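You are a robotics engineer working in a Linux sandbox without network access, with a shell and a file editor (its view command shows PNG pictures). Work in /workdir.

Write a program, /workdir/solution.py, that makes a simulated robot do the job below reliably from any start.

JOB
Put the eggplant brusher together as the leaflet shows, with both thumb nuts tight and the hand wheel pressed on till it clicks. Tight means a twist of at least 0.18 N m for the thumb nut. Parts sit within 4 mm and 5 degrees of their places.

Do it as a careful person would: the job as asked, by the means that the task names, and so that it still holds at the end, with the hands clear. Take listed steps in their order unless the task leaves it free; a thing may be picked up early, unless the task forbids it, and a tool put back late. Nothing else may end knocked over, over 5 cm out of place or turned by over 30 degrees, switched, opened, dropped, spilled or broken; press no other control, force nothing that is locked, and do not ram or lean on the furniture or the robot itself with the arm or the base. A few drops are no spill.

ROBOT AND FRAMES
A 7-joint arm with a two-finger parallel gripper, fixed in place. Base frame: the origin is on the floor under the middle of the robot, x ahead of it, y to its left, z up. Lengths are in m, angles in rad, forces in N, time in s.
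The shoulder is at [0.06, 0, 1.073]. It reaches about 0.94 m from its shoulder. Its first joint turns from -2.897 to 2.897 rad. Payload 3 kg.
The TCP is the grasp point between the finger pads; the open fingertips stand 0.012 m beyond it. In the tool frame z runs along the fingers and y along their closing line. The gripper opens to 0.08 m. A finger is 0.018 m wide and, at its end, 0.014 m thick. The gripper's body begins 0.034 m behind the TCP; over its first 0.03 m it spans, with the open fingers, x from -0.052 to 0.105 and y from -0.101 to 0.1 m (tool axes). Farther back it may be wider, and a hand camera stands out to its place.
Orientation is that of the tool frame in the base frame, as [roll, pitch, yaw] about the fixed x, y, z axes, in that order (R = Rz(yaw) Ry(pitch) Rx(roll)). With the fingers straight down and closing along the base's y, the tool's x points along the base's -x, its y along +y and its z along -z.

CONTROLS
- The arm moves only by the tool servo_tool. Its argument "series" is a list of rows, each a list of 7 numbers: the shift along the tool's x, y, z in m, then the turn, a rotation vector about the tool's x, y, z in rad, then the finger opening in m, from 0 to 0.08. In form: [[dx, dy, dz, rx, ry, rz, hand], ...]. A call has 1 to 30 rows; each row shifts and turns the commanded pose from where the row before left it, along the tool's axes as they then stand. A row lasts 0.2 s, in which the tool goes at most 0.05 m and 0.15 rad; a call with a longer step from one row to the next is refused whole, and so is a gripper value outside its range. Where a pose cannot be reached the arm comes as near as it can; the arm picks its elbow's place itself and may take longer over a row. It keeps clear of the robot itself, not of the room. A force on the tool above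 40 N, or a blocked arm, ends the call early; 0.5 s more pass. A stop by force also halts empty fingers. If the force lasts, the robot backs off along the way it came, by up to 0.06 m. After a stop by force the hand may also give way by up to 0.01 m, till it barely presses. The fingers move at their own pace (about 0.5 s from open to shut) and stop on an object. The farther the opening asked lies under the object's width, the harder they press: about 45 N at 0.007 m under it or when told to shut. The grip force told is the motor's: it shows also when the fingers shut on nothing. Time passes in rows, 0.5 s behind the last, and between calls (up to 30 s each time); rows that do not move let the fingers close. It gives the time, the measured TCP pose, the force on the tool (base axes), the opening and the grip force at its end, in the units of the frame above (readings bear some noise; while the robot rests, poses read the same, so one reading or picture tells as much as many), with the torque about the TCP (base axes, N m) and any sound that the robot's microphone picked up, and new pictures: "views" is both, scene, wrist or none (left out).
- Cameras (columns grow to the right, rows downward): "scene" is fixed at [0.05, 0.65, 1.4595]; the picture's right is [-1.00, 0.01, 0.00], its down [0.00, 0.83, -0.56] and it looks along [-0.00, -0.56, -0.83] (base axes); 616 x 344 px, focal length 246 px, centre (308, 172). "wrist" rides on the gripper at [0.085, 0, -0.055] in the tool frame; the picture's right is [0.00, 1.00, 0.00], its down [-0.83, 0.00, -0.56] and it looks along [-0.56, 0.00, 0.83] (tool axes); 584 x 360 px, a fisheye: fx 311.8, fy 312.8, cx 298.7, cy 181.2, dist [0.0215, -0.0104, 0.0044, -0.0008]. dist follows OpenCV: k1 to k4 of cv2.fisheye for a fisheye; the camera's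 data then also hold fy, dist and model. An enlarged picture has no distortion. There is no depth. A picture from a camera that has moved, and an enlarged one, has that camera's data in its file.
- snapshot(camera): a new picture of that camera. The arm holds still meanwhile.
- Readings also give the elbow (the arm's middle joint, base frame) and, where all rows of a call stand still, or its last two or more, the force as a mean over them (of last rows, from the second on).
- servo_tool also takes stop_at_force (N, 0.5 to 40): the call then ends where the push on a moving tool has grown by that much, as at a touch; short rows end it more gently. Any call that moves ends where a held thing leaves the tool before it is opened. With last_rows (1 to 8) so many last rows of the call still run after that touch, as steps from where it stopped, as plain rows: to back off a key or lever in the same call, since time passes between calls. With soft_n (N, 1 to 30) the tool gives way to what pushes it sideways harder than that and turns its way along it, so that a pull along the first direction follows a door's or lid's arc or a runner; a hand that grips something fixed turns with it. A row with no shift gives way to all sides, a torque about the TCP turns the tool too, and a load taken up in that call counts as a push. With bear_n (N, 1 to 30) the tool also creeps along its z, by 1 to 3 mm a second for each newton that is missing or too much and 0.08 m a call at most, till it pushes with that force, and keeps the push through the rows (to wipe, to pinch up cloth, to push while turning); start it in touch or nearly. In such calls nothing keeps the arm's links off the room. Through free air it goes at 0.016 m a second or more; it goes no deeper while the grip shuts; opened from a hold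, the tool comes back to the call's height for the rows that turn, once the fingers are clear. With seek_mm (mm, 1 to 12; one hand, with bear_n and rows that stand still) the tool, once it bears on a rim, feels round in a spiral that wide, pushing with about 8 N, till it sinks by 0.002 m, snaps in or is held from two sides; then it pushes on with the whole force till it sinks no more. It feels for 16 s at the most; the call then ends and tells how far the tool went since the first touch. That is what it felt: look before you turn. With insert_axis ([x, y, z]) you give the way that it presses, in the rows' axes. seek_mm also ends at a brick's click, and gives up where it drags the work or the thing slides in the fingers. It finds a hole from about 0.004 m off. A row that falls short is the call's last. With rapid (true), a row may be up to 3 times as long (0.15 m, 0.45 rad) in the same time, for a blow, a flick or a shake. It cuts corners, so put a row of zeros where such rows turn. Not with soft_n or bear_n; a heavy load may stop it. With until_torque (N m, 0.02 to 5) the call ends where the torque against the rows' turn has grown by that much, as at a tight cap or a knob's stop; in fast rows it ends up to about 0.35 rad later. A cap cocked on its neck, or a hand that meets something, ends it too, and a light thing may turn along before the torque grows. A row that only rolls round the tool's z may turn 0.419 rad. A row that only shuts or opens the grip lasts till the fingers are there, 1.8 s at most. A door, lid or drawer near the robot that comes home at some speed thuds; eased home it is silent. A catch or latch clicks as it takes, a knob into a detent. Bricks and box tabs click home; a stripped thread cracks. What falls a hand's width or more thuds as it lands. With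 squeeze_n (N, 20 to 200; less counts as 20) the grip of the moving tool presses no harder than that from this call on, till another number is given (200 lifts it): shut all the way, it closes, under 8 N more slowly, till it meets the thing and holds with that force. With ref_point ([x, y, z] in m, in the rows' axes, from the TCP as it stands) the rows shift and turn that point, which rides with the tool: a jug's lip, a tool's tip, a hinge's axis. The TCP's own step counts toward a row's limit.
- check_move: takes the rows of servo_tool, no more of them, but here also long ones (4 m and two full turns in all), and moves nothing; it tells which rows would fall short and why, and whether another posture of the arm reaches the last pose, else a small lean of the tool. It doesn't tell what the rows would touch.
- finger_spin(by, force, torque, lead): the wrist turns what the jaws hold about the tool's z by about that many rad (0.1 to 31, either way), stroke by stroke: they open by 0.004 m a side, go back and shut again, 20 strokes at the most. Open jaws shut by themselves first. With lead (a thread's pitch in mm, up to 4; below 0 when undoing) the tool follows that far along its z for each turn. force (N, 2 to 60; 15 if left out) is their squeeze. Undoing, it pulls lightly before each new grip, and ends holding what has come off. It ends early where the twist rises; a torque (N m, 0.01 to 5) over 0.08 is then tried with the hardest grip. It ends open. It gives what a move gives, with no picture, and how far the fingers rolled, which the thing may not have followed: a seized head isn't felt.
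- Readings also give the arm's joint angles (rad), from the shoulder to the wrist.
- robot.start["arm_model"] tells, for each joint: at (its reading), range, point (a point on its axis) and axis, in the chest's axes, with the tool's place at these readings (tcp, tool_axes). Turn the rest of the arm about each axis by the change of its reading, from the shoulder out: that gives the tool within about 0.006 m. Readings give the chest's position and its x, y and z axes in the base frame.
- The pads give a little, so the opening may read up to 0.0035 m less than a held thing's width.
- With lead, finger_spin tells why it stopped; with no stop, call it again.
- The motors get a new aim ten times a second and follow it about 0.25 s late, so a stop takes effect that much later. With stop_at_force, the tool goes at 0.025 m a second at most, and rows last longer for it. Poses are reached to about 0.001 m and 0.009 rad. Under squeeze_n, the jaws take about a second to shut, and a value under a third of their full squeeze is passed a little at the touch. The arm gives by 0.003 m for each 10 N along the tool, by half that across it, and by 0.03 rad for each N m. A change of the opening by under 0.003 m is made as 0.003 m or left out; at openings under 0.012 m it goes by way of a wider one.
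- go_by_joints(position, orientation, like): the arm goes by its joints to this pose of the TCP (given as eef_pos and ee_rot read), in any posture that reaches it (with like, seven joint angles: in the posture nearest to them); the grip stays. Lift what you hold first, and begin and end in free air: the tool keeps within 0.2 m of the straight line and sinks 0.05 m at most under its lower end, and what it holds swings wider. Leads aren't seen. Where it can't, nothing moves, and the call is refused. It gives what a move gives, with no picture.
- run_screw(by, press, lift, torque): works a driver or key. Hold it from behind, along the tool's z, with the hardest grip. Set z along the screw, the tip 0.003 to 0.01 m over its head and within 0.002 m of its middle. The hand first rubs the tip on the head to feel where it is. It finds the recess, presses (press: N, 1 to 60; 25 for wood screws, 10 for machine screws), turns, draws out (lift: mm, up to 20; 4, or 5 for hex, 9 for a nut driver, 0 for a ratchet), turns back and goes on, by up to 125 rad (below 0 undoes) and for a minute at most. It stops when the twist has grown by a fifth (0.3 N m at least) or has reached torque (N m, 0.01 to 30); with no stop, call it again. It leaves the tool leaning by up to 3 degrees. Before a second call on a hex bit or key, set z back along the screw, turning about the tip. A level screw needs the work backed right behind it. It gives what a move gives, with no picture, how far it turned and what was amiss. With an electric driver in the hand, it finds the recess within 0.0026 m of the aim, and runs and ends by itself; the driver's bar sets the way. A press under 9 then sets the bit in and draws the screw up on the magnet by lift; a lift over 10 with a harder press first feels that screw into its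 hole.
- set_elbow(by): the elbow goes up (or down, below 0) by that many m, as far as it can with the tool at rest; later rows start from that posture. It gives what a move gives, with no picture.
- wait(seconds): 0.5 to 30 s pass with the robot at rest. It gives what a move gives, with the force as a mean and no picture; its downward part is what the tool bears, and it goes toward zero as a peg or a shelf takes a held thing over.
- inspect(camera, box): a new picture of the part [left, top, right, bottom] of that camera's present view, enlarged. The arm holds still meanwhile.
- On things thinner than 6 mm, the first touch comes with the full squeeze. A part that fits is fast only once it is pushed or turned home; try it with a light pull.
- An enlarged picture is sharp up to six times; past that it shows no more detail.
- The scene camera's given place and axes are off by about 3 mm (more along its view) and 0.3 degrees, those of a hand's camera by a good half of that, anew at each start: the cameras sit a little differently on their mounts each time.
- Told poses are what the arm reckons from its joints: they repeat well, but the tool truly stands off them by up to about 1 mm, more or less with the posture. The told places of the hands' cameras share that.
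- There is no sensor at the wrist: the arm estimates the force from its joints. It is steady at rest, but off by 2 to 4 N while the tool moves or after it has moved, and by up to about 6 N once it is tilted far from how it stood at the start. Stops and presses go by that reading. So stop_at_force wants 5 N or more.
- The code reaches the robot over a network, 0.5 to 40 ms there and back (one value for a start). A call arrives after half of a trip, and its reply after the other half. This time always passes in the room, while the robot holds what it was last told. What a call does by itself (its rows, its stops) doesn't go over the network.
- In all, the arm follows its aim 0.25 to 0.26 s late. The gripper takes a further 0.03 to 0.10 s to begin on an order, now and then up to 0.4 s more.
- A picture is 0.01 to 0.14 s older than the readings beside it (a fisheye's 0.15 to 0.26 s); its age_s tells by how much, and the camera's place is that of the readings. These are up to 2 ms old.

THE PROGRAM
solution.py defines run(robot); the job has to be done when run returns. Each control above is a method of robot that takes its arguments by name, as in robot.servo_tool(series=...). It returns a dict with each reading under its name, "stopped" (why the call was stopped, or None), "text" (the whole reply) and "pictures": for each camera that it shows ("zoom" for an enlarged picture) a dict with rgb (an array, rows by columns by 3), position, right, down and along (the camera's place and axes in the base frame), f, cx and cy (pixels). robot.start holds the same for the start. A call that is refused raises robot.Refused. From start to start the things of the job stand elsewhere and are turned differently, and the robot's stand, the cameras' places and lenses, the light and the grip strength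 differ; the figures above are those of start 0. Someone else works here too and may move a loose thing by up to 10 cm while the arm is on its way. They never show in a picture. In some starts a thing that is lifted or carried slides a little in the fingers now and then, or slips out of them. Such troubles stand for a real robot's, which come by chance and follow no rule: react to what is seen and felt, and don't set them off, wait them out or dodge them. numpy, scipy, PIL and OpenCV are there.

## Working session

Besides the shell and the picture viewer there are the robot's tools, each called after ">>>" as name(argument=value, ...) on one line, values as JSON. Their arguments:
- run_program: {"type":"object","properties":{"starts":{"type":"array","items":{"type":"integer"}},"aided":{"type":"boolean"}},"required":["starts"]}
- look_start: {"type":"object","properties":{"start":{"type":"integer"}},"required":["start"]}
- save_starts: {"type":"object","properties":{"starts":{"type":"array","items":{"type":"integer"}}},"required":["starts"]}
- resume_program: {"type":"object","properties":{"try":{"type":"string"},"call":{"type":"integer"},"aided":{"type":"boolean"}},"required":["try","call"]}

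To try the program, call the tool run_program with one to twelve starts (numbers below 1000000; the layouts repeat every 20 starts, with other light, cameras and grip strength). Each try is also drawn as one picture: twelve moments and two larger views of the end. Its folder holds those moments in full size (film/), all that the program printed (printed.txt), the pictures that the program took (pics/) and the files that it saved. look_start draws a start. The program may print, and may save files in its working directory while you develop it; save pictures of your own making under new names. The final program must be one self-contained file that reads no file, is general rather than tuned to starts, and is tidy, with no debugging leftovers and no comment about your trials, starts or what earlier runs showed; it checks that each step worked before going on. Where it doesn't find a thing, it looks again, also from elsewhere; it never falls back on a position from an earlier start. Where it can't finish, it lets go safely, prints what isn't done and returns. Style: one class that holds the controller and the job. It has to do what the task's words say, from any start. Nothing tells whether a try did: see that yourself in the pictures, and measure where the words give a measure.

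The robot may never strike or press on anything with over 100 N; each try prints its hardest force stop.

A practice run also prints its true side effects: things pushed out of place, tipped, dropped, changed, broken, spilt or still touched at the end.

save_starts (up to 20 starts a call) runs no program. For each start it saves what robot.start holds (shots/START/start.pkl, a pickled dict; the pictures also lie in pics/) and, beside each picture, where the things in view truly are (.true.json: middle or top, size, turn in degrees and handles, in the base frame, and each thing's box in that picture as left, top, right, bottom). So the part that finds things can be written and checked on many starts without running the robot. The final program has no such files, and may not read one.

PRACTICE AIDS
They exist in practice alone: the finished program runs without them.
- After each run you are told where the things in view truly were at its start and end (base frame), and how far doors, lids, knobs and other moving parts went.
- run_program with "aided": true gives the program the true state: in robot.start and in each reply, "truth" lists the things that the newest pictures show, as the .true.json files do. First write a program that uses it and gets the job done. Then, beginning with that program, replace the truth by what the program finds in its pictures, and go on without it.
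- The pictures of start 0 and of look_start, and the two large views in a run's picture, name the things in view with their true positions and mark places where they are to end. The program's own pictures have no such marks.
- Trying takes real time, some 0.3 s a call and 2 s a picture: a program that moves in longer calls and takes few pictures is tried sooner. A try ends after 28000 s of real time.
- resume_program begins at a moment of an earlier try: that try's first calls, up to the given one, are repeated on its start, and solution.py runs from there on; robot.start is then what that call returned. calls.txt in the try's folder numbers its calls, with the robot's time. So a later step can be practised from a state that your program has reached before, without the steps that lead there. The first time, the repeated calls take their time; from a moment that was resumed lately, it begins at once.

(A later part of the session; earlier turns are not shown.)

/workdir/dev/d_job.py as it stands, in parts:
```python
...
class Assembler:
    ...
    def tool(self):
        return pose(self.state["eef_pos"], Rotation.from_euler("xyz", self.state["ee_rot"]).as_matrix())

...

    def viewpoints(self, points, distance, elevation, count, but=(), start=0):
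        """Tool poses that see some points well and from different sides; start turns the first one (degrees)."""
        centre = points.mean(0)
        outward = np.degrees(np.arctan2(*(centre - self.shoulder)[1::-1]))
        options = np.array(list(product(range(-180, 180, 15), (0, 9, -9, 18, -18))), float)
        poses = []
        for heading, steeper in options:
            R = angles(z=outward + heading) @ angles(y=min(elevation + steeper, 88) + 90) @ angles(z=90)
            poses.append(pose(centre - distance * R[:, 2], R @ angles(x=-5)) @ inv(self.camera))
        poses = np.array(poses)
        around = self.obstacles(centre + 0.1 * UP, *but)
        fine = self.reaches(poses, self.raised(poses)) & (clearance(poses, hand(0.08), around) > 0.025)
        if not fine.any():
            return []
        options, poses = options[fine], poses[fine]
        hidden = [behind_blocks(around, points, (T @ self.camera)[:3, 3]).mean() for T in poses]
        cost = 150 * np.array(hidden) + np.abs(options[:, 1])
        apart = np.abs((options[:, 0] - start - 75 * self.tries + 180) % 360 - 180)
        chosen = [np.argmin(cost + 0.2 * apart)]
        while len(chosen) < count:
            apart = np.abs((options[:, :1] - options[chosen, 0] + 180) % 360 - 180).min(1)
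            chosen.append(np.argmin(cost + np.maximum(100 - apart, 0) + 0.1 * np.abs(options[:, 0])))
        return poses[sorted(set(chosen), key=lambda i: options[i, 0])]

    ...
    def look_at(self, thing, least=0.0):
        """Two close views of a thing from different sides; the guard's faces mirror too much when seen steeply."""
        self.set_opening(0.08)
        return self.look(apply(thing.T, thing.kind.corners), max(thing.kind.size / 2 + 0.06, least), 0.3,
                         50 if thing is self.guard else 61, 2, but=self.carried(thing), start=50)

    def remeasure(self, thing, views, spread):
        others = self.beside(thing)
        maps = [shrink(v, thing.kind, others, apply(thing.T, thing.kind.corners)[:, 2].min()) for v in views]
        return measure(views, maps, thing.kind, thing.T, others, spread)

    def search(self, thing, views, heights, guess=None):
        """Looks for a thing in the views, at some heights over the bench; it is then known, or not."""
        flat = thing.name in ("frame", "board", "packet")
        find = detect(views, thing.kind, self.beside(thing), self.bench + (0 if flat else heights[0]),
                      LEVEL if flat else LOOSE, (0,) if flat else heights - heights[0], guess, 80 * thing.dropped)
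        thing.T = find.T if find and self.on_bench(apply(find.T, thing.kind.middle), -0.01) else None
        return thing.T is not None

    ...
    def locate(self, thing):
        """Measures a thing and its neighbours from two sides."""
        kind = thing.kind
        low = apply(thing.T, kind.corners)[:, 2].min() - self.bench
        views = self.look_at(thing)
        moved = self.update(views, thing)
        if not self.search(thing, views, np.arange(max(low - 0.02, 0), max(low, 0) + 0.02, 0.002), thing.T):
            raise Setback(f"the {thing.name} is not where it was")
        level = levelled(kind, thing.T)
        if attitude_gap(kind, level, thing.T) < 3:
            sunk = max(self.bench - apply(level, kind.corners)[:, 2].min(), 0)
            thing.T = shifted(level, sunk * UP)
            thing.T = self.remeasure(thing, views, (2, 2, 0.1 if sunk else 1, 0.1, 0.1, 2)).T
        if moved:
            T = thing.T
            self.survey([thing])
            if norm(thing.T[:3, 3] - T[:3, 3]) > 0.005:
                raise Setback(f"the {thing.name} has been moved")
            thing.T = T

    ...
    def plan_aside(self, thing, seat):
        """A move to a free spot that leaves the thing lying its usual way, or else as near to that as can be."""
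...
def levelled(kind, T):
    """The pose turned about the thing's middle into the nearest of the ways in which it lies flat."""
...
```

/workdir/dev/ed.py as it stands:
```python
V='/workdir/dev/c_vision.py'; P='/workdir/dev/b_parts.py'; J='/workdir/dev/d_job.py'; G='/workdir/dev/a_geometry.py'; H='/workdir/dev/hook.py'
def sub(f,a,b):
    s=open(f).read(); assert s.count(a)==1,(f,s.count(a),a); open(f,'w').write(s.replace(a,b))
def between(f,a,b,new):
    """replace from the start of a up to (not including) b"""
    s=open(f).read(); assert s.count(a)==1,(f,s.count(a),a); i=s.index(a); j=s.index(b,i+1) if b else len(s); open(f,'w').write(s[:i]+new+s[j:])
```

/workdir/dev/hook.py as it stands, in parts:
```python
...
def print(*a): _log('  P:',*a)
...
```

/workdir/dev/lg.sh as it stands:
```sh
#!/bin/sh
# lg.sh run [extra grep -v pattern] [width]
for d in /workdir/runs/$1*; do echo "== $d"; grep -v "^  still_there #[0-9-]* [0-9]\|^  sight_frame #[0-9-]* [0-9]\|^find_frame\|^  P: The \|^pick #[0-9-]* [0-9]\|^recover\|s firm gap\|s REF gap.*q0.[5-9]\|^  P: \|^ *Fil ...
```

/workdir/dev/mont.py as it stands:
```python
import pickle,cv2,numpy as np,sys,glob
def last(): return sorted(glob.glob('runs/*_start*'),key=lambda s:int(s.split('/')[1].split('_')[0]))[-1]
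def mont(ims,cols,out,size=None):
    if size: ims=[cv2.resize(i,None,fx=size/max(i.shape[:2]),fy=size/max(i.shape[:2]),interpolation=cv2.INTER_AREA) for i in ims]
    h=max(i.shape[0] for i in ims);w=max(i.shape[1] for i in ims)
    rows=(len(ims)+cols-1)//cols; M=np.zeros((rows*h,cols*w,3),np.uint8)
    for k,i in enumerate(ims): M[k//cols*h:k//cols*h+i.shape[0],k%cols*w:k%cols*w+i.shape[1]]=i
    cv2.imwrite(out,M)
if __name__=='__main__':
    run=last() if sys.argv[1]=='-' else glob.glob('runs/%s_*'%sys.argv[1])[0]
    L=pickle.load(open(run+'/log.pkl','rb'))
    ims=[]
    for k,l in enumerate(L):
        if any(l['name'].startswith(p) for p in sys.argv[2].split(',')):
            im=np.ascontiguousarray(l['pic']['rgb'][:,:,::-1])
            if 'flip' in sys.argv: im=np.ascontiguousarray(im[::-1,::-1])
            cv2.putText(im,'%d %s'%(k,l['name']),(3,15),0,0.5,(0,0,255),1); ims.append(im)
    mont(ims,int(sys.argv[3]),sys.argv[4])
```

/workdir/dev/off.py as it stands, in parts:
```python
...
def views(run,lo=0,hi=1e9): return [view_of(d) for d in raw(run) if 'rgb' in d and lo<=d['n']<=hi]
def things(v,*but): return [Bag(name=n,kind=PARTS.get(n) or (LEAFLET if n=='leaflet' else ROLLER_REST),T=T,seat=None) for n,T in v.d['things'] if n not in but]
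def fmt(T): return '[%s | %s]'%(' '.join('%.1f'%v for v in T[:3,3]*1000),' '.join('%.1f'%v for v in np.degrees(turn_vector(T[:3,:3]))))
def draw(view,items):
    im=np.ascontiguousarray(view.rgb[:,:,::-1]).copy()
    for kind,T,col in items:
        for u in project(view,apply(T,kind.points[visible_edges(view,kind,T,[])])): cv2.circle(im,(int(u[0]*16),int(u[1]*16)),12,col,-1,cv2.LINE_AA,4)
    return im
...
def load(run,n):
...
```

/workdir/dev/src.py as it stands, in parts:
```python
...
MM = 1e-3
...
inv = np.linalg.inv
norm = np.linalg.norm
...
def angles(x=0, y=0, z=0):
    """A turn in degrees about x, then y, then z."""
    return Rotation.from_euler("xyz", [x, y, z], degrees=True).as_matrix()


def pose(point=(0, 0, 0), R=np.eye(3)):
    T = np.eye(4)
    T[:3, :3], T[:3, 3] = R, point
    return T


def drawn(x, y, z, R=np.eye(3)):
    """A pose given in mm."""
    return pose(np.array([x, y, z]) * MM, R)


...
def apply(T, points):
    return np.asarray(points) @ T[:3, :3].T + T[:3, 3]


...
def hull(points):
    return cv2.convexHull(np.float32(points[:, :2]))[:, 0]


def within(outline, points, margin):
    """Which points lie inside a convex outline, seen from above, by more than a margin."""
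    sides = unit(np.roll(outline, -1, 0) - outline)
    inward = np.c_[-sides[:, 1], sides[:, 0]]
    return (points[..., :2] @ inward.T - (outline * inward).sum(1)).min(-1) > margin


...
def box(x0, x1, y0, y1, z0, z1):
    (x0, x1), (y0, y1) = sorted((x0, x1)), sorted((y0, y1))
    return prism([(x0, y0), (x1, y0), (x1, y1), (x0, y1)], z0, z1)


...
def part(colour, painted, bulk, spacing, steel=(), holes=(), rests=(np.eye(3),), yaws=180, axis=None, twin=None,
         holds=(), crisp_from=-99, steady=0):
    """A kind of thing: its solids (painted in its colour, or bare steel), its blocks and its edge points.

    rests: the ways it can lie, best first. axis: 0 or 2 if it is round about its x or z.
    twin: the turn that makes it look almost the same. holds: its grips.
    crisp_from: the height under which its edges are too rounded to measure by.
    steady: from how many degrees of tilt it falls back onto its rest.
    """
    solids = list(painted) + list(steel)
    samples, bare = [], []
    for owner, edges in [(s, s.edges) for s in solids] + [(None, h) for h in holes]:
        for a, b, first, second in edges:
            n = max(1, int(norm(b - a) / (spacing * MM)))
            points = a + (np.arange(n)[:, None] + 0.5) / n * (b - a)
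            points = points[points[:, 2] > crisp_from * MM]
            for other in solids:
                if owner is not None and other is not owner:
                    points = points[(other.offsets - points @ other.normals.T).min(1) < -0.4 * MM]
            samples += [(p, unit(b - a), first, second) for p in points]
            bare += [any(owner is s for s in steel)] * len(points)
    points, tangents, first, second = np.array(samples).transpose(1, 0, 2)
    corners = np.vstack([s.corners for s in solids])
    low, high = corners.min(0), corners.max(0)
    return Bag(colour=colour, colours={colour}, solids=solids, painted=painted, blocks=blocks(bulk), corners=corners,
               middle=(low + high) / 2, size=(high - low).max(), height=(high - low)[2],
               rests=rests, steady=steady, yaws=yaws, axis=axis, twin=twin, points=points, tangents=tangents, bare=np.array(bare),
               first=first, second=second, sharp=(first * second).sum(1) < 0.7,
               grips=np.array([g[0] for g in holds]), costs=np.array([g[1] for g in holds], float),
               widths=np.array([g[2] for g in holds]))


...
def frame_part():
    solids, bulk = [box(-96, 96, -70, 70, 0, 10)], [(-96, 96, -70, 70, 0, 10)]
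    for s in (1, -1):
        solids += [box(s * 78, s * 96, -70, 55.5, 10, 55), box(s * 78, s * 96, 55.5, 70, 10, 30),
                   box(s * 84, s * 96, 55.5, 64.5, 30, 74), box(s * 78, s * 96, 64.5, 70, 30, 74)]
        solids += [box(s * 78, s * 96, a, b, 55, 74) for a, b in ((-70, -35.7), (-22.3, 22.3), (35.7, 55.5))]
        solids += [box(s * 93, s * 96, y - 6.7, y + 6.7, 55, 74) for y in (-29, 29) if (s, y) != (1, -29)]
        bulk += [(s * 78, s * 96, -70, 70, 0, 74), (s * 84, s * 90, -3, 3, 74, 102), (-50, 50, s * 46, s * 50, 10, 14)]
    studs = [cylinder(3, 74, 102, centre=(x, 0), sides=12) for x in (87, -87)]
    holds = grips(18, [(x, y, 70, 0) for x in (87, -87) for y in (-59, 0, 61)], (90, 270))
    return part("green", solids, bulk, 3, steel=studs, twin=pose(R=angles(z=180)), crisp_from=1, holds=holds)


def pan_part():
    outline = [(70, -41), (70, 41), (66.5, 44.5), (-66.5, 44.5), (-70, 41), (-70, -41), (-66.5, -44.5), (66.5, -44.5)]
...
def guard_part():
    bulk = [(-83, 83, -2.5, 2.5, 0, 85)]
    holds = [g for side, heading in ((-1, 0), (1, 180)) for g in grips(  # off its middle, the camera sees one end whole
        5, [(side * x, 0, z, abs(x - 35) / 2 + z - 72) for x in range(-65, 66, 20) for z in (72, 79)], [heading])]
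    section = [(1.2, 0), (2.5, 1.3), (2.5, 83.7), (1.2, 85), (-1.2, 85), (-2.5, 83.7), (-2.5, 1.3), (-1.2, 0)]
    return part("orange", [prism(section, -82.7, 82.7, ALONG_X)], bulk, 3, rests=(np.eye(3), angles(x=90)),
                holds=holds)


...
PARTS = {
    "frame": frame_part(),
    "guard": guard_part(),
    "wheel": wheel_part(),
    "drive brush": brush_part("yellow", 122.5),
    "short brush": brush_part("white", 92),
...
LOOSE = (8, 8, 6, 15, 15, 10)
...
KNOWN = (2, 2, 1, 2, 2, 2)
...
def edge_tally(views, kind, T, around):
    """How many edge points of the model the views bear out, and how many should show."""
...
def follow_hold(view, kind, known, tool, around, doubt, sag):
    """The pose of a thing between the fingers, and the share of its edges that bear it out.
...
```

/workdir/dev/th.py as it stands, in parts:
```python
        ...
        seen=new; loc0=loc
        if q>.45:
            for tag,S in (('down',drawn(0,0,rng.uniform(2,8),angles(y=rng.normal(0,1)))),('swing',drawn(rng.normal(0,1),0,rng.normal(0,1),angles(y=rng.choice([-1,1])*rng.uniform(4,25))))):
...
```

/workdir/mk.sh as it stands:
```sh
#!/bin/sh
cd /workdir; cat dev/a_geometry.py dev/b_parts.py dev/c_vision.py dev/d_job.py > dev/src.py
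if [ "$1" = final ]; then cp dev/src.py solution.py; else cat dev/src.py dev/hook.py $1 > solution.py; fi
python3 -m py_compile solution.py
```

View /workdir/v/a.png

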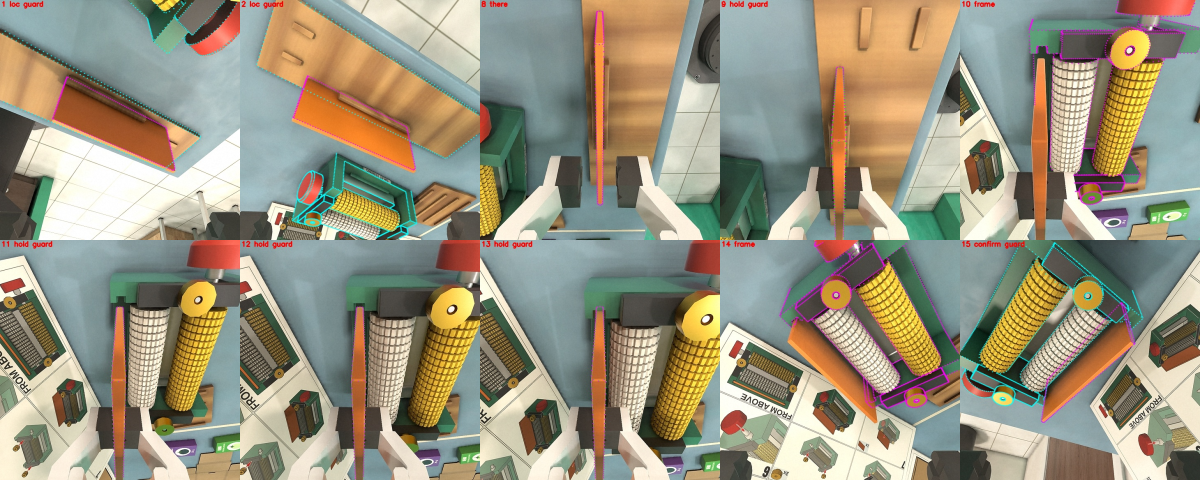

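```bash
cd /workdir && cat > /tmp/e.py <<'EOF'
exec(open('/workdir/dev/ed.py').read())
sub(P,"holds=(), crisp_from=-99, steady=0):","holds=(), crisp_from=-99, steady=0, fewest=1):")
sub(P,"n = max(1, int(norm(b - a) / (spacing * MM)))","n = max(fewest, int(norm(b - a) / (spacing * MM)))")
sub(P,"    rests: the ways it can lie","    spacing, fewest: how far apart its edge points are, and how many the shortest edge has.\n    rests: the ways it can lie")
sub(P,"                holds=holds)\n\n\ndef plain_part","                holds=holds, fewest=8)\n\n\ndef plain_part")
EOF
python3 /tmp/e.py; sed -i 's/if q>.45:/for _ in range(int(os.environ.get("REP",1)) if q>.45 else 0):/' dev/th.py; REP=8 python3 dev/th.py guard 030_start244;  cat > /tmp/t.py <<'EOF'
exec(open('/workdir/dev/off.py').read())
a=load('029_start244',395)
for lo,hi in((395,402),(422,429)):
    vs=views('030_start244',lo+1,hi); t=a.guard; t.T=dict(vs[0].d['things'])['guard']; a.frame.T=dict(vs[0].d['things'])['frame']
    tr=vs[-1].d['truth']['splash guard'][0]; err=lambda T:np.round((apply(T,t.kind.middle)-tr['centre'])*1000,1); print(tr)
    m=a.remeasure(t,vs,LOOSE); print('guess',fmt(t.T),'->','q%.2f f%.2f'%(m.quality,m.filled),err(m.T),np.degrees(np.arccos(m.T[2,2])))
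    low=.008; a.search(t,vs,np.arange(max(low-.02,0),max(low,0)+.02,.002),t.T); m=a.remeasure(t,vs,KNOWN); print('search q%.2f f%.2f'%(m.quality,m.filled),err(t.T),np.degrees(np.arccos(t.T[2,2])))
    t.T=levelled(t.kind,t.T); m=a.remeasure(t,vs,(2,2,1,.1,.1,2));print('level q%.2f f%.2f'%(m.quality,m.filled),err(m.T))
EOF
python3 /tmp/t.py
```

```text
('guard', 'down') 24 [1.1 1.8 7.3]
('guard', 'swing') 24 [ 3.1  9.2 31.5]
{'name': 'splash guard', 'centre': [0.551, 0.286, 0.79], 'size': [0.166, 0.005, 0.085], 'yaw': -46.0, 'tilt': 0, 'foot_top_z': [0.748, 0.833]}
guess [551.0 286.6 749.1 | 0.1 -0.8 134.0] -> q0.64 f0.67 [-0.7  0.1  4.8] 3.4380524703945747
search q0.90 f0.75 [-0.6  0.3 -4.1] 0.35244276249471884
level q0.90 f0.75 [-0.5  0.5 -4.1]
{'name': 'splash guard', 'centre': [0.551, 0.286, 0.79], 'size': [0.166, 0.005, 0.085], 'yaw': -46.0, 'tilt': 0, 'foot_top_z': [0.748, 0.833]}
guess [550.5 286.5 743.4 | 0.0 -0.0 133.8] -> q0.67 f0.57 [-0.4  0.5 -4.2] 0.2877534447173733
search q0.70 f0.62 [-0.3  0.5  1.7] 0.42270865969495197
level q0.68 f0.62 [-0.1  0.4  1.4]
```

```bash
cd /workdir && cat > /tmp/t.py <<'EOF'
exec(open('/workdir/dev/off.py').read())
a=load('029_start244',395); ims=[]
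vs=views('030_start244',396,402); t=a.guard
for dz in (0,-.004):
    T=pose((.5505,.2865,.748+dz),angles(z=134))
    for v in vs: ims.append(draw(v,[(t.kind,T,(255,0,255))])[130:450,100:500])
    print(edge_tally(vs[:1],t.kind,T,[(a.board.kind.blocks,a.board.T)]),edge_tally(vs[1:],t.kind,T,[(a.board.kind.blocks,a.board.T)]))
cv2.imwrite('v/a.png',cv2.resize(np.vstack([np.hstack(ims[:2]),np.hstack(ims[2:])]),None,fx=1.4,fy=1.4))
EOF
python3 /tmp/t.py
```

```text
[123.96087303 224.        ] [189.2045018 225.       ]
[164.5 184. ] [167.42736217 184.        ]
```

View /workdir/v/a.png

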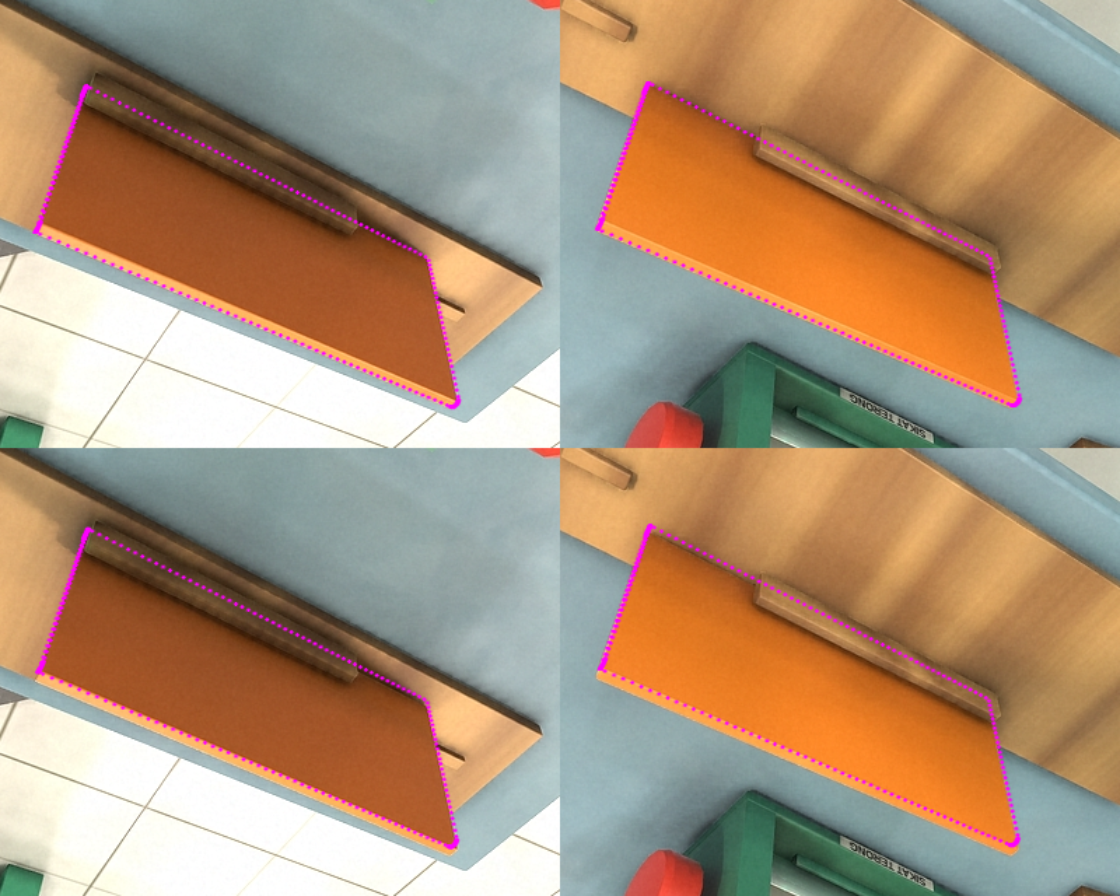

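```bash
cd /workdir && cat > /tmp/e.py <<'EOF'
exec(open('/workdir/dev/ed.py').read())
sub(P,"sharp=(first * second).sum(1) < 0.7,","sharp=(first * second).sum(1) < 0.75,")
sub(J,"            sunk = max(self.bench - apply(level, kind.corners)[:, 2].min(), 0)\n","            sunk = max(self.ground(thing) - apply(level, kind.corners)[:, 2].min(), 0)\n")
sub(J,"    def viewpoints(self",'''    def ground(self, thing):
        """The height of the bench under a thing, or of the board if the thing's middle is over that."""
        if self.board.T is not None:
            slab = apply(self.board.T, self.board.kind.corners)
            if within(hull(slab), apply(thing.T, thing.kind.middle), 0):
                return self.bench + self.board.kind.height
        return self.bench

    def viewpoints(self''')
EOF
python3 /tmp/e.py;  cat > /tmp/t.py <<'EOF'
exec(open('/workdir/dev/off.py').read())
a=load('029_start244',395)
for lo,hi in((395,402),(422,429)):
    vs=views('030_start244',lo+1,hi); t=a.guard; t.T=dict(vs[0].d['things'])['guard']; a.frame.T=dict(vs[0].d['things'])['frame']
    tr=vs[-1].d['truth']['splash guard'][0]; err=lambda T:np.round((apply(T,t.kind.middle)-tr['centre'])*1000,1)
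    low=.008; a.search(t,vs,np.arange(max(low-.02,0),max(low,0)+.02,.002),t.T); m=a.remeasure(t,vs,KNOWN); print('search q%.2f f%.2f'%(m.quality,m.filled),err(t.T),np.degrees(np.arccos(t.T[2,2])))
ims=[]
for v in views('030_start244',438,455):
    if v.f<380 and v.d['n']==443: continue
    name,H=v.d['held']; kind=PARTS[name]; tool=v.d['tool']; around=[(t.kind.blocks,t.T) for t in things(v)]
    T,q=follow_hold(v,kind,tool@H,tool,around,-.05,0); seen=inv(tool)@T; print(v.d['n'],v.f,'q%.2f'%q,fmt(seen@inv(H)))
    for sw in(-20,-10,-5,-3,3,5,10,20):
        S=drawn(0,0,0,angles(y=sw)); T2,q2=follow_hold(v,kind,tool@inv(S)@seen,tool,around,.05,0); print('   ',sw,'q%.2f'%q2,fmt(inv(tool)@T2@inv(seen)),end='\n' if sw in(-10,-3,5,20) else '')
    ims.append(draw(v,[(kind,T,(255,0,255))])[100:,200:400])
    if len(ims)==2: break
cv2.imwrite('v/a.png',cv2.resize(np.hstack(ims),None,fx=1.6,fy=1.6))
EOF
python3 /tmp/t.py
```

```text
search q0.61 f0.84 [ 0.3  1.8 -1.1] 1.4107342336197195
search q0.65 f0.62 [-0.3  0.5  1.7] 0.31521536222130103
439 394.6 q0.66 [0.7 -0.2 0.6 | -0.1 -0.2 0.1]
    -20 q0.15 [0.0 -0.0 0.0 | -0.0 19.8 -0.2]    -10 q0.56 [0.0 -0.0 0.0 | 0.0 0.0 0.0]
    -5 q0.62 [-0.0 -0.0 0.0 | 0.0 0.0 0.0]    -3 q0.64 [-0.0 -0.0 0.0 | 0.0 -0.0 0.0]
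    3 q0.55 [-0.0 -0.0 -0.1 | 0.1 -2.8 0.0]    5 q0.55 [-0.0 0.0 -0.0 | 0.1 -4.9 -0.0]
    10 q0.65 [-0.0 -0.0 0.0 | 0.0 0.0 0.0]    20 q0.63 [0.4 -0.0 -0.7 | -0.0 -0.2 0.0]
443 447.7 q0.58 [0.2 0.1 2.3 | -0.1 0.0 -0.0]
    -20 q0.19 [-0.0 -0.1 0.0 | 0.1 20.0 -0.0]    -10 q0.43 [-0.6 -0.1 1.3 | -0.4 8.0 0.1]
    -5 q0.43 [-0.0 -0.1 0.0 | -0.2 5.0 0.0]    -3 q0.45 [-0.0 -0.1 -0.0 | -0.1 3.2 0.0]
    3 q0.58 [0.4 -0.1 -0.8 | 0.0 -0.2 0.1]    5 q0.45 [0.1 0.0 0.0 | -0.1 -4.9 -0.0]
    10 q0.57 [0.9 -0.1 -1.6 | -0.0 -0.5 0.1]    20 q0.53 [-0.4 -0.1 -0.7 | 0.1 -1.0 0.1]
```

View /workdir/v/a.png

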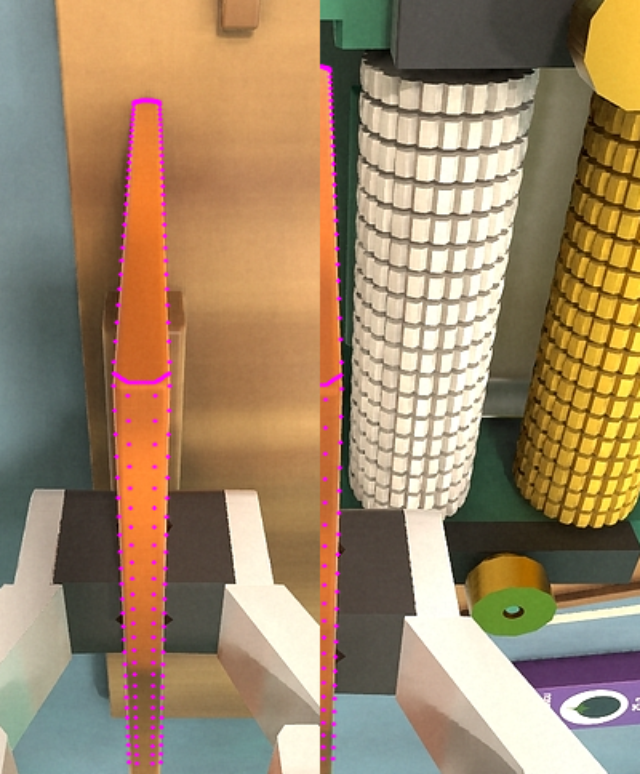

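```bash
cd /workdir && cat > /tmp/e.py <<'EOF'
exec(open('/workdir/dev/ed.py').read())
sub(P,"sharp=(first * second).sum(1) < 0.75,","sharp=(first * second).sum(1) < 0.7,")
between(P,"    section = [(1.2, 0)","\n\ndef plain_part",'''    return part("orange", [box(-82.6, 82.6, -2.45, 2.45, 0.3, 84.7)], bulk, 4, fewest=20,
                rests=(np.eye(3), angles(x=90)), holds=holds)
''')
EOF
python3 /tmp/e.py; sed -i 's/v.f<380 and v.d\[.n.\]==443/v.d["n"]==443/' /tmp/t.py; python3 /tmp/t.py;  REP=8 python3 dev/th.py guard 030_start244; cat > dev/tg.py <<'EOF'
exec(open('/workdir/dev/off.py').read())
import re
for run in sys.argv[1:]:
    for m in re.finditer(r'^locate #(\d+)-(\d+) (?:[\d.]+s guard|SETBACK the guard)',open('/workdir/runs/%s/log.txt'%run).read(),re.M):
        lo,hi=map(int,m.groups()); a=load(run,max(k for k in (int(f.split('_')[-1][:-4]) for f in glob.glob('/workdir/runs/%s/state_*'%run)) if k<=lo))
        vs=views(run,lo+1,hi)[:2]; t=a.guard; t.T=dict(vs[0].d['things'])['guard']; a.frame.T=dict(vs[0].d['things'])['frame']
        tr=vs[-1].d['truth']['splash guard'][0]; low=apply(t.T,t.kind.corners)[:,2].min()-a.bench
        if a.search(t,vs,np.arange(max(low-.02,0),max(low,0)+.02,.002),t.T):
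            f=a.remeasure(t,vs,KNOWN); print(run,lo,'q%.2f f%.2f'%(f.quality,f.filled),np.round((apply(t.T,t.kind.middle)-tr['centre'])*1000,1),'tilt %.1f/%d'%(np.degrees(np.arccos(t.T[2,2])),tr['tilt']))
        else: print(run,lo,'lost',tr['tilt'])
EOF
python3 dev/tg.py 025_start222 029_start243 029_start244 029_start245
```

```text
search q0.68 f0.85 [ 0.1  1.4 -2.2] 2.0711486205108063
search q0.86 f0.62 [-0.2  0.7  0.5] 0.4592339066426428
439 394.6 q0.84 [0.7 -0.1 0.7 | -0.2 -0.1 -0.0]
    -20 q0.56 [0.1 -0.0 -0.2 | 0.0 -0.1 0.1]    -10 q0.78 [0.1 -0.0 -0.2 | 0.0 -0.1 0.1]
    -5 q0.82 [0.1 -0.0 -0.2 | 0.0 -0.1 0.1]    -3 q0.81 [-0.2 -0.0 -0.5 | 0.0 0.3 0.0]
    3 q0.84 [0.5 -0.0 -0.8 | 0.0 -0.2 0.1]    5 q0.84 [0.4 -0.0 -0.7 | 0.0 -0.2 0.1]
    10 q0.86 [0.1 -0.0 -0.2 | 0.0 -0.1 0.1]    20 q0.87 [0.1 -0.0 -0.2 | 0.0 -0.1 0.1]
445 394.6 q0.75 [0.6 -0.1 0.6 | -0.1 0.2 0.1]
    -20 q0.49 [-0.1 -0.0 0.1 | 0.0 0.0 0.0]    -10 q0.68 [-0.1 -0.0 0.1 | 0.0 0.0 0.0]
    -5 q0.73 [-0.1 -0.0 0.2 | 0.0 0.1 0.0]    -3 q0.72 [0.4 0.0 -0.6 | -0.0 -0.2 -0.0]
    3 q0.74 [0.6 -0.0 -0.2 | 0.0 -0.6 0.0]    5 q0.74 [-0.1 -0.0 0.1 | 0.0 0.0 0.0]
    10 q0.75 [-0.1 -0.0 0.2 | 0.0 0.1 0.0]    20 q0.74 [-0.1 -0.0 0.1 | 0.0 0.0 0.0]
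('guard', 'down') 24 [1.3 3.6 7.4]
('guard', 'swing') 24 [ 2.7  4.9 38.9]
025_start222 554 q0.85 f0.74 [-1.2 -0.5 -1.1] tilt 0.1/0
029_start243 614 q0.88 f0.86 [-0.9  0.2 -0.9] tilt 6.8/7
029_start244 395 q0.84 f0.81 [-0.3  0.4  0.2] tilt 0.2/0
029_start244 422 q0.81 f0.80 [-0.3  0.5  0.2] tilt 0.2/0
029_start244 482 q0.35 f0.67 [ 2.2 -6.7 14. ] tilt 25.1/26
029_start244 505 q0.37 f0.08 [-3.3 -1.4 15.7] tilt 22.0/26
029_start244 522 lost 26
029_start244 539 lost 26
029_start245 600 q0.83 f0.79 [-0.1 -0.5 -0.1] tilt 0.1/0
029_start245 665 lost 0
029_start245 688 q0.76 f0.22 [-0.1 -0.2 -0.1] tilt 0.2/0
029_start245 733 q0.76 f0.21 [-0.3 -0.3  0.1] tilt 0.2/0
```

```bash
cd /workdir && cat > /tmp/e.py <<'EOF'
exec(open('/workdir/dev/ed.py').read())
sub(J,'''"""Two close views of a thing from different sides; the guard's faces mirror too much when seen steeply."""''','''"""Two close views of a thing from different sides; other ones at each try."""''')
sub(J,"50 if thing is self.guard else 61, 2,","61 - 10 * (self.tries % 2), 2,")
EOF
python3 /tmp/e.py; ./mk.sh; cat > dev/l2.sh <<'EOF'
#!/bin/sh
/workdir/dev/lg.sh "$1" '^locate.*err\|^confirm #[0-9-]* [0-9]\|^plan_seat\|^plan_aside.*none\|^insert #[0-9-]* [0-9]\|finger_spin\(:\| STOP the twist\)\|^tighten #[0-9-]* [0-9]\|try 0 at\|^calibrate #[0-9-]* [0-9]\|^survey #[0-9-]* [0-9]\|heard: snap\|^press_on #[0-9-]* [0-9]\|^set_down #[0-9-]* [0-9]\|^drag #[0-9-]* [0-9]\|^pick\|^shift_frame #[0-9-]* [0-9]\|it sank and bears' ${2:-140}
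EOF
chmod +x dev/l2.sh
```

```text
(no output)
```

>>> run_program(starts=[247,248,249,250,251,252], aided=true)

```text
start 247: the program ran to its end; ended at 1158 s after 540 calls; force stops 0; side effects: none; picture: runs/031_start247/film.png
truly, at the start (base frame, m): brusher frame middle [0.706, -0.111, 0.791], turned -85.0 degrees; dirt pan middle [0.736, -0.292, 0.751], turned -164.0 degrees; drive brush middle [0.711, 0.125, 0.769], turned -107.0 degrees; short brush middle [0.677, 0.064, 0.769], turned -107.0 degrees; bearing keeper middle [0.514, 0.077, 0.75], turned 13.0 degrees; bearing keeper middle [0.579, -0.079, 0.758], turned 1.0 degrees; splash guard middle [0.589, -0.213, 0.79], turned -89.0 degrees; thumb nut middle [0.458, -0.139, 0.748], turned 20.0 degrees; thumb nut middle [0.475, -0.256, 0.748], turned 67.0 degrees; hand wheel middle [0.556, -0.322, 0.775], turned -179.0 degrees; fittings board middle [0.557, -0.192, 0.752], turned -89.0 degrees
truly, at the end (base frame, m): brusher frame middle [0.706, -0.111, 0.791], turned -86.0 degrees; dirt pan middle [0.707, -0.11, 0.761], turned -85.0 degrees; drive brush middle [0.678, -0.127, 0.801], turned -176.0 degrees; short brush middle [0.735, -0.109, 0.801], turned 4.0 degrees; bearing keeper middle [0.713, -0.197, 0.817], turned 95.0 degrees; bearing keeper middle [0.7, -0.024, 0.817], turned 95.0 degrees; splash guard middle [0.766, -0.107, 0.812], turned 94.0 degrees; thumb nut middle [0.712, -0.197, 0.835], turned 123.0 degrees; thumb nut middle [0.699, -0.024, 0.835], turned 38.0 degrees; hand wheel middle [0.685, -0.229, 0.801], turned -176.0 degrees; brusher leaflet middle [0.941, -0.027, 0.873], turned -90.0 degrees; fittings board middle [0.558, -0.192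, 0.752], turned -89.0 degrees; roller rest middle [0.687, 0.097, 0.747], turned -107.0 degrees
truly, parts that move: brown mailer right inner wall turns from 90 (shut) to 0 (open) degrees: -0 at the start, -0 to -0 on the way, -0 at the end; brown mailer right wall top turns from 90 (shut) to 0 (open) degrees: -0 at the start, -0 to -0 on the way, -0 at the end; brown mailer right back ear turns from 90 (shut) to 0 (open) degrees: 0 at the start, 0 to 0 on the way, 0 at the end; brown mailer right front ear turns from 90 (shut) to 0 (open) degrees: -0 at the start, -0 to -0 on the way, -0 at the end

start 248: the program ran to its end; ended at 667 s after 314 calls; force stops 0; side effects: none; picture: runs/031_start248/film.png
truly, at the start (base frame, m): brusher frame middle [0.605, 0.487, 0.791], turned -51.0 degrees; dirt pan middle [0.754, 0.364, 0.751], turned 56.0 degrees; drive brush middle [0.431, 0.673, 0.769], turned -43.0 degrees; short brush middle [0.471, 0.616, 0.769], turned -43.0 degrees; bearing keeper middle [0.517, 0.239, 0.754], turned 80.0 degrees; bearing keeper middle [0.346, 0.546, 0.75], turned 22.0 degrees; splash guard middle [0.576, 0.284, 0.79], turned -47.0 degrees; thumb nut middle [0.592, 0.341, 0.748], turned 29.0 degrees; thumb nut middle [0.354, 0.37, 0.748], turned -127.0 degrees; hand wheel middle [0.624, 0.181, 0.775], turned -137.0 degrees; fittings board middle [0.538, 0.279, 0.752], turned -47.0 degrees
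truly, at the end (base frame, m): brusher frame middle [0.605, 0.487, 0.791], turned -51.0 degrees; dirt pan middle [0.605, 0.487, 0.761], turned -51.0 degrees; drive brush middle [0.591, 0.456, 0.801], turned -141.0 degrees; short brush middle [0.628, 0.504, 0.801], turned 39.0 degrees; bearing keeper middle [0.55, 0.554, 0.817], turned 129.0 degrees; bearing keeper middle [0.659, 0.42, 0.817], turned 129.0 degrees; splash guard middle [0.576, 0.284, 0.79], turned -47.0 degrees; thumb nut middle [0.592, 0.341, 0.748], turned 29.0 degrees; thumb nut middle [0.659, 0.419, 0.835], turned -141.0 degrees; hand wheel middle [0.624, 0.181, 0.775], turned -137.0 degrees; fittings board middle [0.538, 0.279, 0.752], turned -47.0 degrees; brusher leaflet middle [0.792, 0.615, 0.873], turned -41.0 degrees
truly, parts that move: brown mailer right inner wall turns from 90 (shut) to 0 (open) degrees: -0 at the start, -0 to -0 on the way, -0 at the end; brown mailer right wall top turns from 90 (shut) to 0 (open) degrees: -0 at the start, -0 to -0 on the way, -0 at the end; brown mailer right back ear turns from 90 (shut) to 0 (open) degrees: 0 at the start, 0 to 0 on the way, 0 at the end; brown mailer right outer wall turns from 90 (shut) to 0 (open) degrees: -0 at the start, -0 to -0 on the way, -0 at the end

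start 249: the program ran to its end; ended at 915 s after 420 calls; force stops 0; side effects: none; picture: runs/031_start249/film.png
truly, at the start (base frame, m): brusher frame middle [0.592, 0.4, 0.791], turned 126.0 degrees; dirt pan middle [0.737, 0.248, 0.751], turned 47.0 degrees; drive brush middle [0.421, 0.548, 0.769], turned -41.0 degrees; short brush middle [0.462, 0.492, 0.769], turned -41.0 degrees; bearing keeper middle [0.447, 0.292, 0.758], turned 46.0 degrees; bearing keeper middle [0.483, 0.329, 0.758], turned 46.0 degrees; splash guard middle [0.585, 0.241, 0.79], turned -44.0 degrees; thumb nut middle [0.321, 0.381, 0.748], turned 144.0 degrees; thumb nut middle [0.591, 0.181, 0.756], turned 172.0 degrees; hand wheel middle [0.638, 0.141, 0.775], turned -134.0 degrees; seed packet middle [0.255, 0.544, 0.749], turned -41.0 degrees; brown mailer right inner wall middle [0.211, 0.623, 0.741], turned to -0.0 degrees (shut 90.0, open 0.0); brown mailer right wall top middle [0.188, 0.646, 0.741], turned to -0.0 degrees (shut 90.0, open 0.0); brown mailer right front ear middle [0.1, 0.624, 0.741], turned to -0.0 degrees (shut 90.0, open 0.0); brown mailer right outer wall middle [0.164, 0.67, 0.741], turned to -0.0 degrees (shut 90.0, open 0.0); seed packet middle [0.347, 0.636, 0.749], turned -48.0 degrees
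truly, at the end (base frame, m): brusher frame middle [0.589, 0.399, 0.791], turned 127.0 degrees; dirt pan middle [0.588, 0.399, 0.761], turned -52.0 degrees; drive brush middle [0.604, 0.428, 0.801], turned 37.0 degrees; short brush middle [0.567, 0.382, 0.801], turned -142.0 degrees; bearing keeper middle [0.536, 0.469, 0.817], turned -53.0 degrees; bearing keeper middle [0.642, 0.33, 0.817], turned 127.0 degrees; splash guard middle [0.541, 0.362, 0.812], turned -53.0 degrees; thumb nut middle [0.536, 0.468, 0.835], turned 10.0 degrees; thumb nut middle [0.642, 0.33, 0.835], turned 138.0 degrees; hand wheel middle [0.542, 0.509, 0.801], turned 37.0 degrees; fittings board middle [0.547, 0.234, 0.752], turned -44.0 degrees; roller rest middle [0.436, 0.515, 0.747], turned -41.0 degrees; brusher leaflet middle [0.729, 0.644, 0.873], turned -41.0 degrees
truly, parts that move: brown mailer right inner wall turns from 90 (shut) to 0 (open) degrees: -0 at the start, -0 to -0 on the way, -0 at the end; brown mailer right wall top turns from 90 (shut) to 0 (open) degrees: -0 at the start, -0 to -0 on the way, -0 at the end; brown mailer right front ear turns from 90 (shut) to 0 (open) degrees: -0 at the start, -0 to -0 on the way, -0 at the end; brown mailer right outer wall turns from 90 (shut) to 0 (open) degrees: -0 at the start, -0 to -0 on the way, -0 at the end

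start 250: the program ran to its end; ended at 1046 s after 494 calls; force stops 0; side effects: none; picture: runs/031_start250/film.png
truly, at the start (base frame, m): brusher frame middle [0.625, -0.172, 0.791], turned -169.0 degrees; dirt pan middle [0.58, -0.363, 0.751], turned 175.0 degrees; drive brush middle [0.592, 0.044, 0.769], turned -94.0 degrees; short brush middle [0.572, -0.023, 0.769], turned -94.0 degrees; bearing keeper middle [0.39, -0.3, 0.754], turned -166.0 degrees; bearing keeper middle [0.429, -0.126, 0.754], turned 43.0 degrees; splash guard middle [0.47, -0.299, 0.79], turned -89.0 degrees; thumb nut middle [0.407, -0.04, 0.748], turned -31.0 degrees; thumb nut middle [0.744, -0.433, 0.748], turned 155.0 degrees; hand wheel middle [0.438, -0.408, 0.775], turned -179.0 degrees; fittings board middle [0.439, -0.278, 0.752], turned -89.0 degrees
truly, at the end (base frame, m): brusher frame middle [0.625, -0.172, 0.791], turned -169.0 degrees; dirt pan middle [0.625, -0.172, 0.761], turned -169.0 degrees; drive brush middle [0.605, -0.146, 0.801], turned 101.0 degrees; short brush middle [0.63, -0.201, 0.801], turned -79.0 degrees; bearing keeper middle [0.71, -0.155, 0.817], turned 11.0 degrees; bearing keeper middle [0.539, -0.189, 0.817], turned 11.0 degrees; splash guard middle [0.636, -0.231, 0.812], turned 11.0 degrees; thumb nut middle [0.539, -0.188, 0.835], turned -10.0 degrees; thumb nut middle [0.71, -0.155, 0.835], turned 58.0 degrees; hand wheel middle [0.505, -0.165, 0.801], turned -79.0 degrees; fittings board middle [0.438, -0.278, 0.752], turned -89.0 degrees; brusher leaflet middle [0.88, -0.163, 0.873], turned -100.0 degrees; roller rest middle [0.574, 0.012, 0.747], turned -94.0 degrees
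truly, parts that move: light switch rocker turns from -7 (shut) to 7 (open) degrees: 7 at the start, 7 to 7 on the way, 7 at the end; second light switch rocker turns from -7 (shut) to 7 (open) degrees: 7 at the start, 7 to 7 on the way, 7 at the end; brown mailer right inner wall turns from 90 (shut) to 0 (open) degrees: -0 at the start, -0 to -0 on the way, -0 at the end; brown mailer right wall top turns from 90 (shut) to 0 (open) degrees: -0 at the start, -0 to -0 on the way, -0 at the end; brown mailer right back ear turns from 90 (shut) to 0 (open) degrees: 0 at the start, 0 to 0 on the way, 0 at the end; brown mailer right outer wall turns from 90 (shut) to 0 (open) degrees: -0 at the start, -0 to -0 on the way, -0 at the end

start 251: the program ran to its end; ended at 974 s after 449 calls; force stops 0; side effects: none; picture: runs/031_start251/film.png
truly, at the start (base frame, m): brusher frame middle [0.637, 0.353, 0.791], turned -55.0 degrees; dirt pan middle [0.804, 0.259, 0.751], turned -145.0 degrees; drive brush middle [0.468, 0.564, 0.769], turned -41.0 degrees; short brush middle [0.509, 0.507, 0.769], turned -41.0 degrees; bearing keeper middle [0.384, 0.424, 0.75], turned 54.0 degrees; bearing keeper middle [0.498, 0.311, 0.758], turned 55.0 degrees; splash guard middle [0.605, 0.195, 0.79], turned -45.0 degrees; thumb nut middle [0.701, 0.2, 0.748], turned -67.0 degrees; thumb nut middle [0.568, 0.109, 0.749], turned -108.0 degrees; hand wheel middle [0.657, 0.094, 0.775], turned -135.0 degrees; seed packet middle [0.291, 0.508, 0.749], turned -41.0 degrees; brown mailer right inner wall middle [0.247, 0.588, 0.741], turned to -0.0 degrees (shut 90.0, open 0.0); seed packet middle [0.383, 0.6, 0.749], turned -48.0 degrees; brown mailer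 right wall top middle [0.223, 0.611, 0.741], turned to -0.0 degrees (shut 90.0, open 0.0); roller rest middle [0.483, 0.53, 0.747], turned -41.0 degrees; brown mailer right front ear middle [0.135, 0.589, 0.741], turned to -0.0 degrees (shut 90.0, open 0.0)
truly, at the end (base frame, m): brusher frame middle [0.637, 0.353, 0.791], turned -55.0 degrees; dirt pan middle [0.636, 0.352, 0.761], turned 125.0 degrees; drive brush middle [0.621, 0.325, 0.801], turned -145.0 degrees; short brush middle [0.661, 0.369, 0.801], turned -145.0 degrees; bearing keeper middle [0.686, 0.281, 0.817], turned 125.0 degrees; bearing keeper middle [0.587, 0.424, 0.817], turned -55.0 degrees; splash guard middle [0.686, 0.387, 0.813], turned 125.0 degrees; thumb nut middle [0.587, 0.424, 0.835], turned -75.0 degrees; thumb nut middle [0.687, 0.282, 0.835], turned 47.0 degrees; hand wheel middle [0.68, 0.241, 0.801], turned -145.0 degrees; fittings board middle [0.568, 0.189, 0.752], turned -45.0 degrees; brusher leaflet middle [0.803, 0.58, 0.873], turned -52.0 degrees; roller rest middle [0.483, 0.53, 0.747], turned -41.0 degrees
truly, parts that move: brown mailer right inner wall turns from 90 (shut) to 0 (open) degrees: -0 at the start, -0 to -0 on the way, -0 at the end; brown mailer right wall top turns from 90 (shut) to 0 (open) degrees: -0 at the start, -0 to -0 on the way, -0 at the end; brown mailer right front ear turns from 90 (shut) to 0 (open) degrees: -0 at the start, -0 to -0 on the way, -0 at the end; brown mailer right back ear turns from 90 (shut) to 0 (open) degrees: 0 at the start, 0 to 0 on the way, 0 at the end; brown mailer right outer wall turns from 90 (shut) to 0 (open) degrees: -0 at the start, -0 to -0 on the way, -0 at the end

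start 252: the program ran to its end; ended at 1099 s after 543 calls; force stops 0; side effects: none; picture: runs/031_start252/film.png
truly, at the start (base frame, m): brusher frame middle [0.709, 0.395, 0.791], turned -43.0 degrees; dirt pan middle [0.835, 0.253, 0.751], turned 45.0 degrees; drive brush middle [0.481, 0.563, 0.769], turned -57.0 degrees; short brush middle [0.505, 0.498, 0.769], turned -57.0 degrees; bearing keeper middle [0.529, 0.25, 0.758], turned 22.0 degrees; bearing keeper middle [0.416, 0.371, 0.75], turned -85.0 degrees; splash guard middle [0.639, 0.212, 0.79], turned -42.0 degrees; thumb nut middle [0.498, 0.345, 0.752], turned -133.0 degrees; thumb nut middle [0.693, 0.235, 0.748], turned -116.0 degrees; hand wheel middle [0.696, 0.114, 0.775], turned -132.0 degrees; fittings board middle [0.602, 0.204, 0.752], turned -42.0 degrees
truly, at the end (base frame, m): brusher frame middle [0.708, 0.394, 0.791], turned -43.0 degrees; dirt pan middle [0.708, 0.394, 0.761], turned -44.0 degrees; drive brush middle [0.699, 0.364, 0.801], turned -133.0 degrees; short brush middle [0.729, 0.415, 0.801], turned 47.0 degrees; bearing keeper middle [0.645, 0.454, 0.817], turned 137.0 degrees; bearing keeper middle [0.772, 0.335, 0.817], turned -43.0 degrees; splash guard middle [0.647, 0.217, 0.791], turned -43.0 degrees; thumb nut middle [0.772, 0.335, 0.835], turned -123.0 degrees; thumb nut middle [0.645, 0.454, 0.835], turned -123.0 degrees; hand wheel middle [0.773, 0.294, 0.801], turned -133.0 degrees; fittings board middle [0.607, 0.21, 0.752], turned -43.0 degrees; roller rest middle [0.487, 0.526, 0.747], turned -57.0 degrees; brusher leaflet middle [0.816, 0.626, 0.873], turned -36.0 degrees
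truly, parts that move: brown mailer right inner wall turns from 90 (shut) to 0 (open) degrees: -0 at the start, -0 to -0 on the way, -0 at the end; brown mailer right wall top turns from 90 (shut) to 0 (open) degrees: -0 at the start, -0 to -0 on the way, -0 at the end; brown mailer right back ear turns from 90 (shut) to 0 (open) degrees: 0 at the start, 0 to 0 on the way, 0 at the end
```

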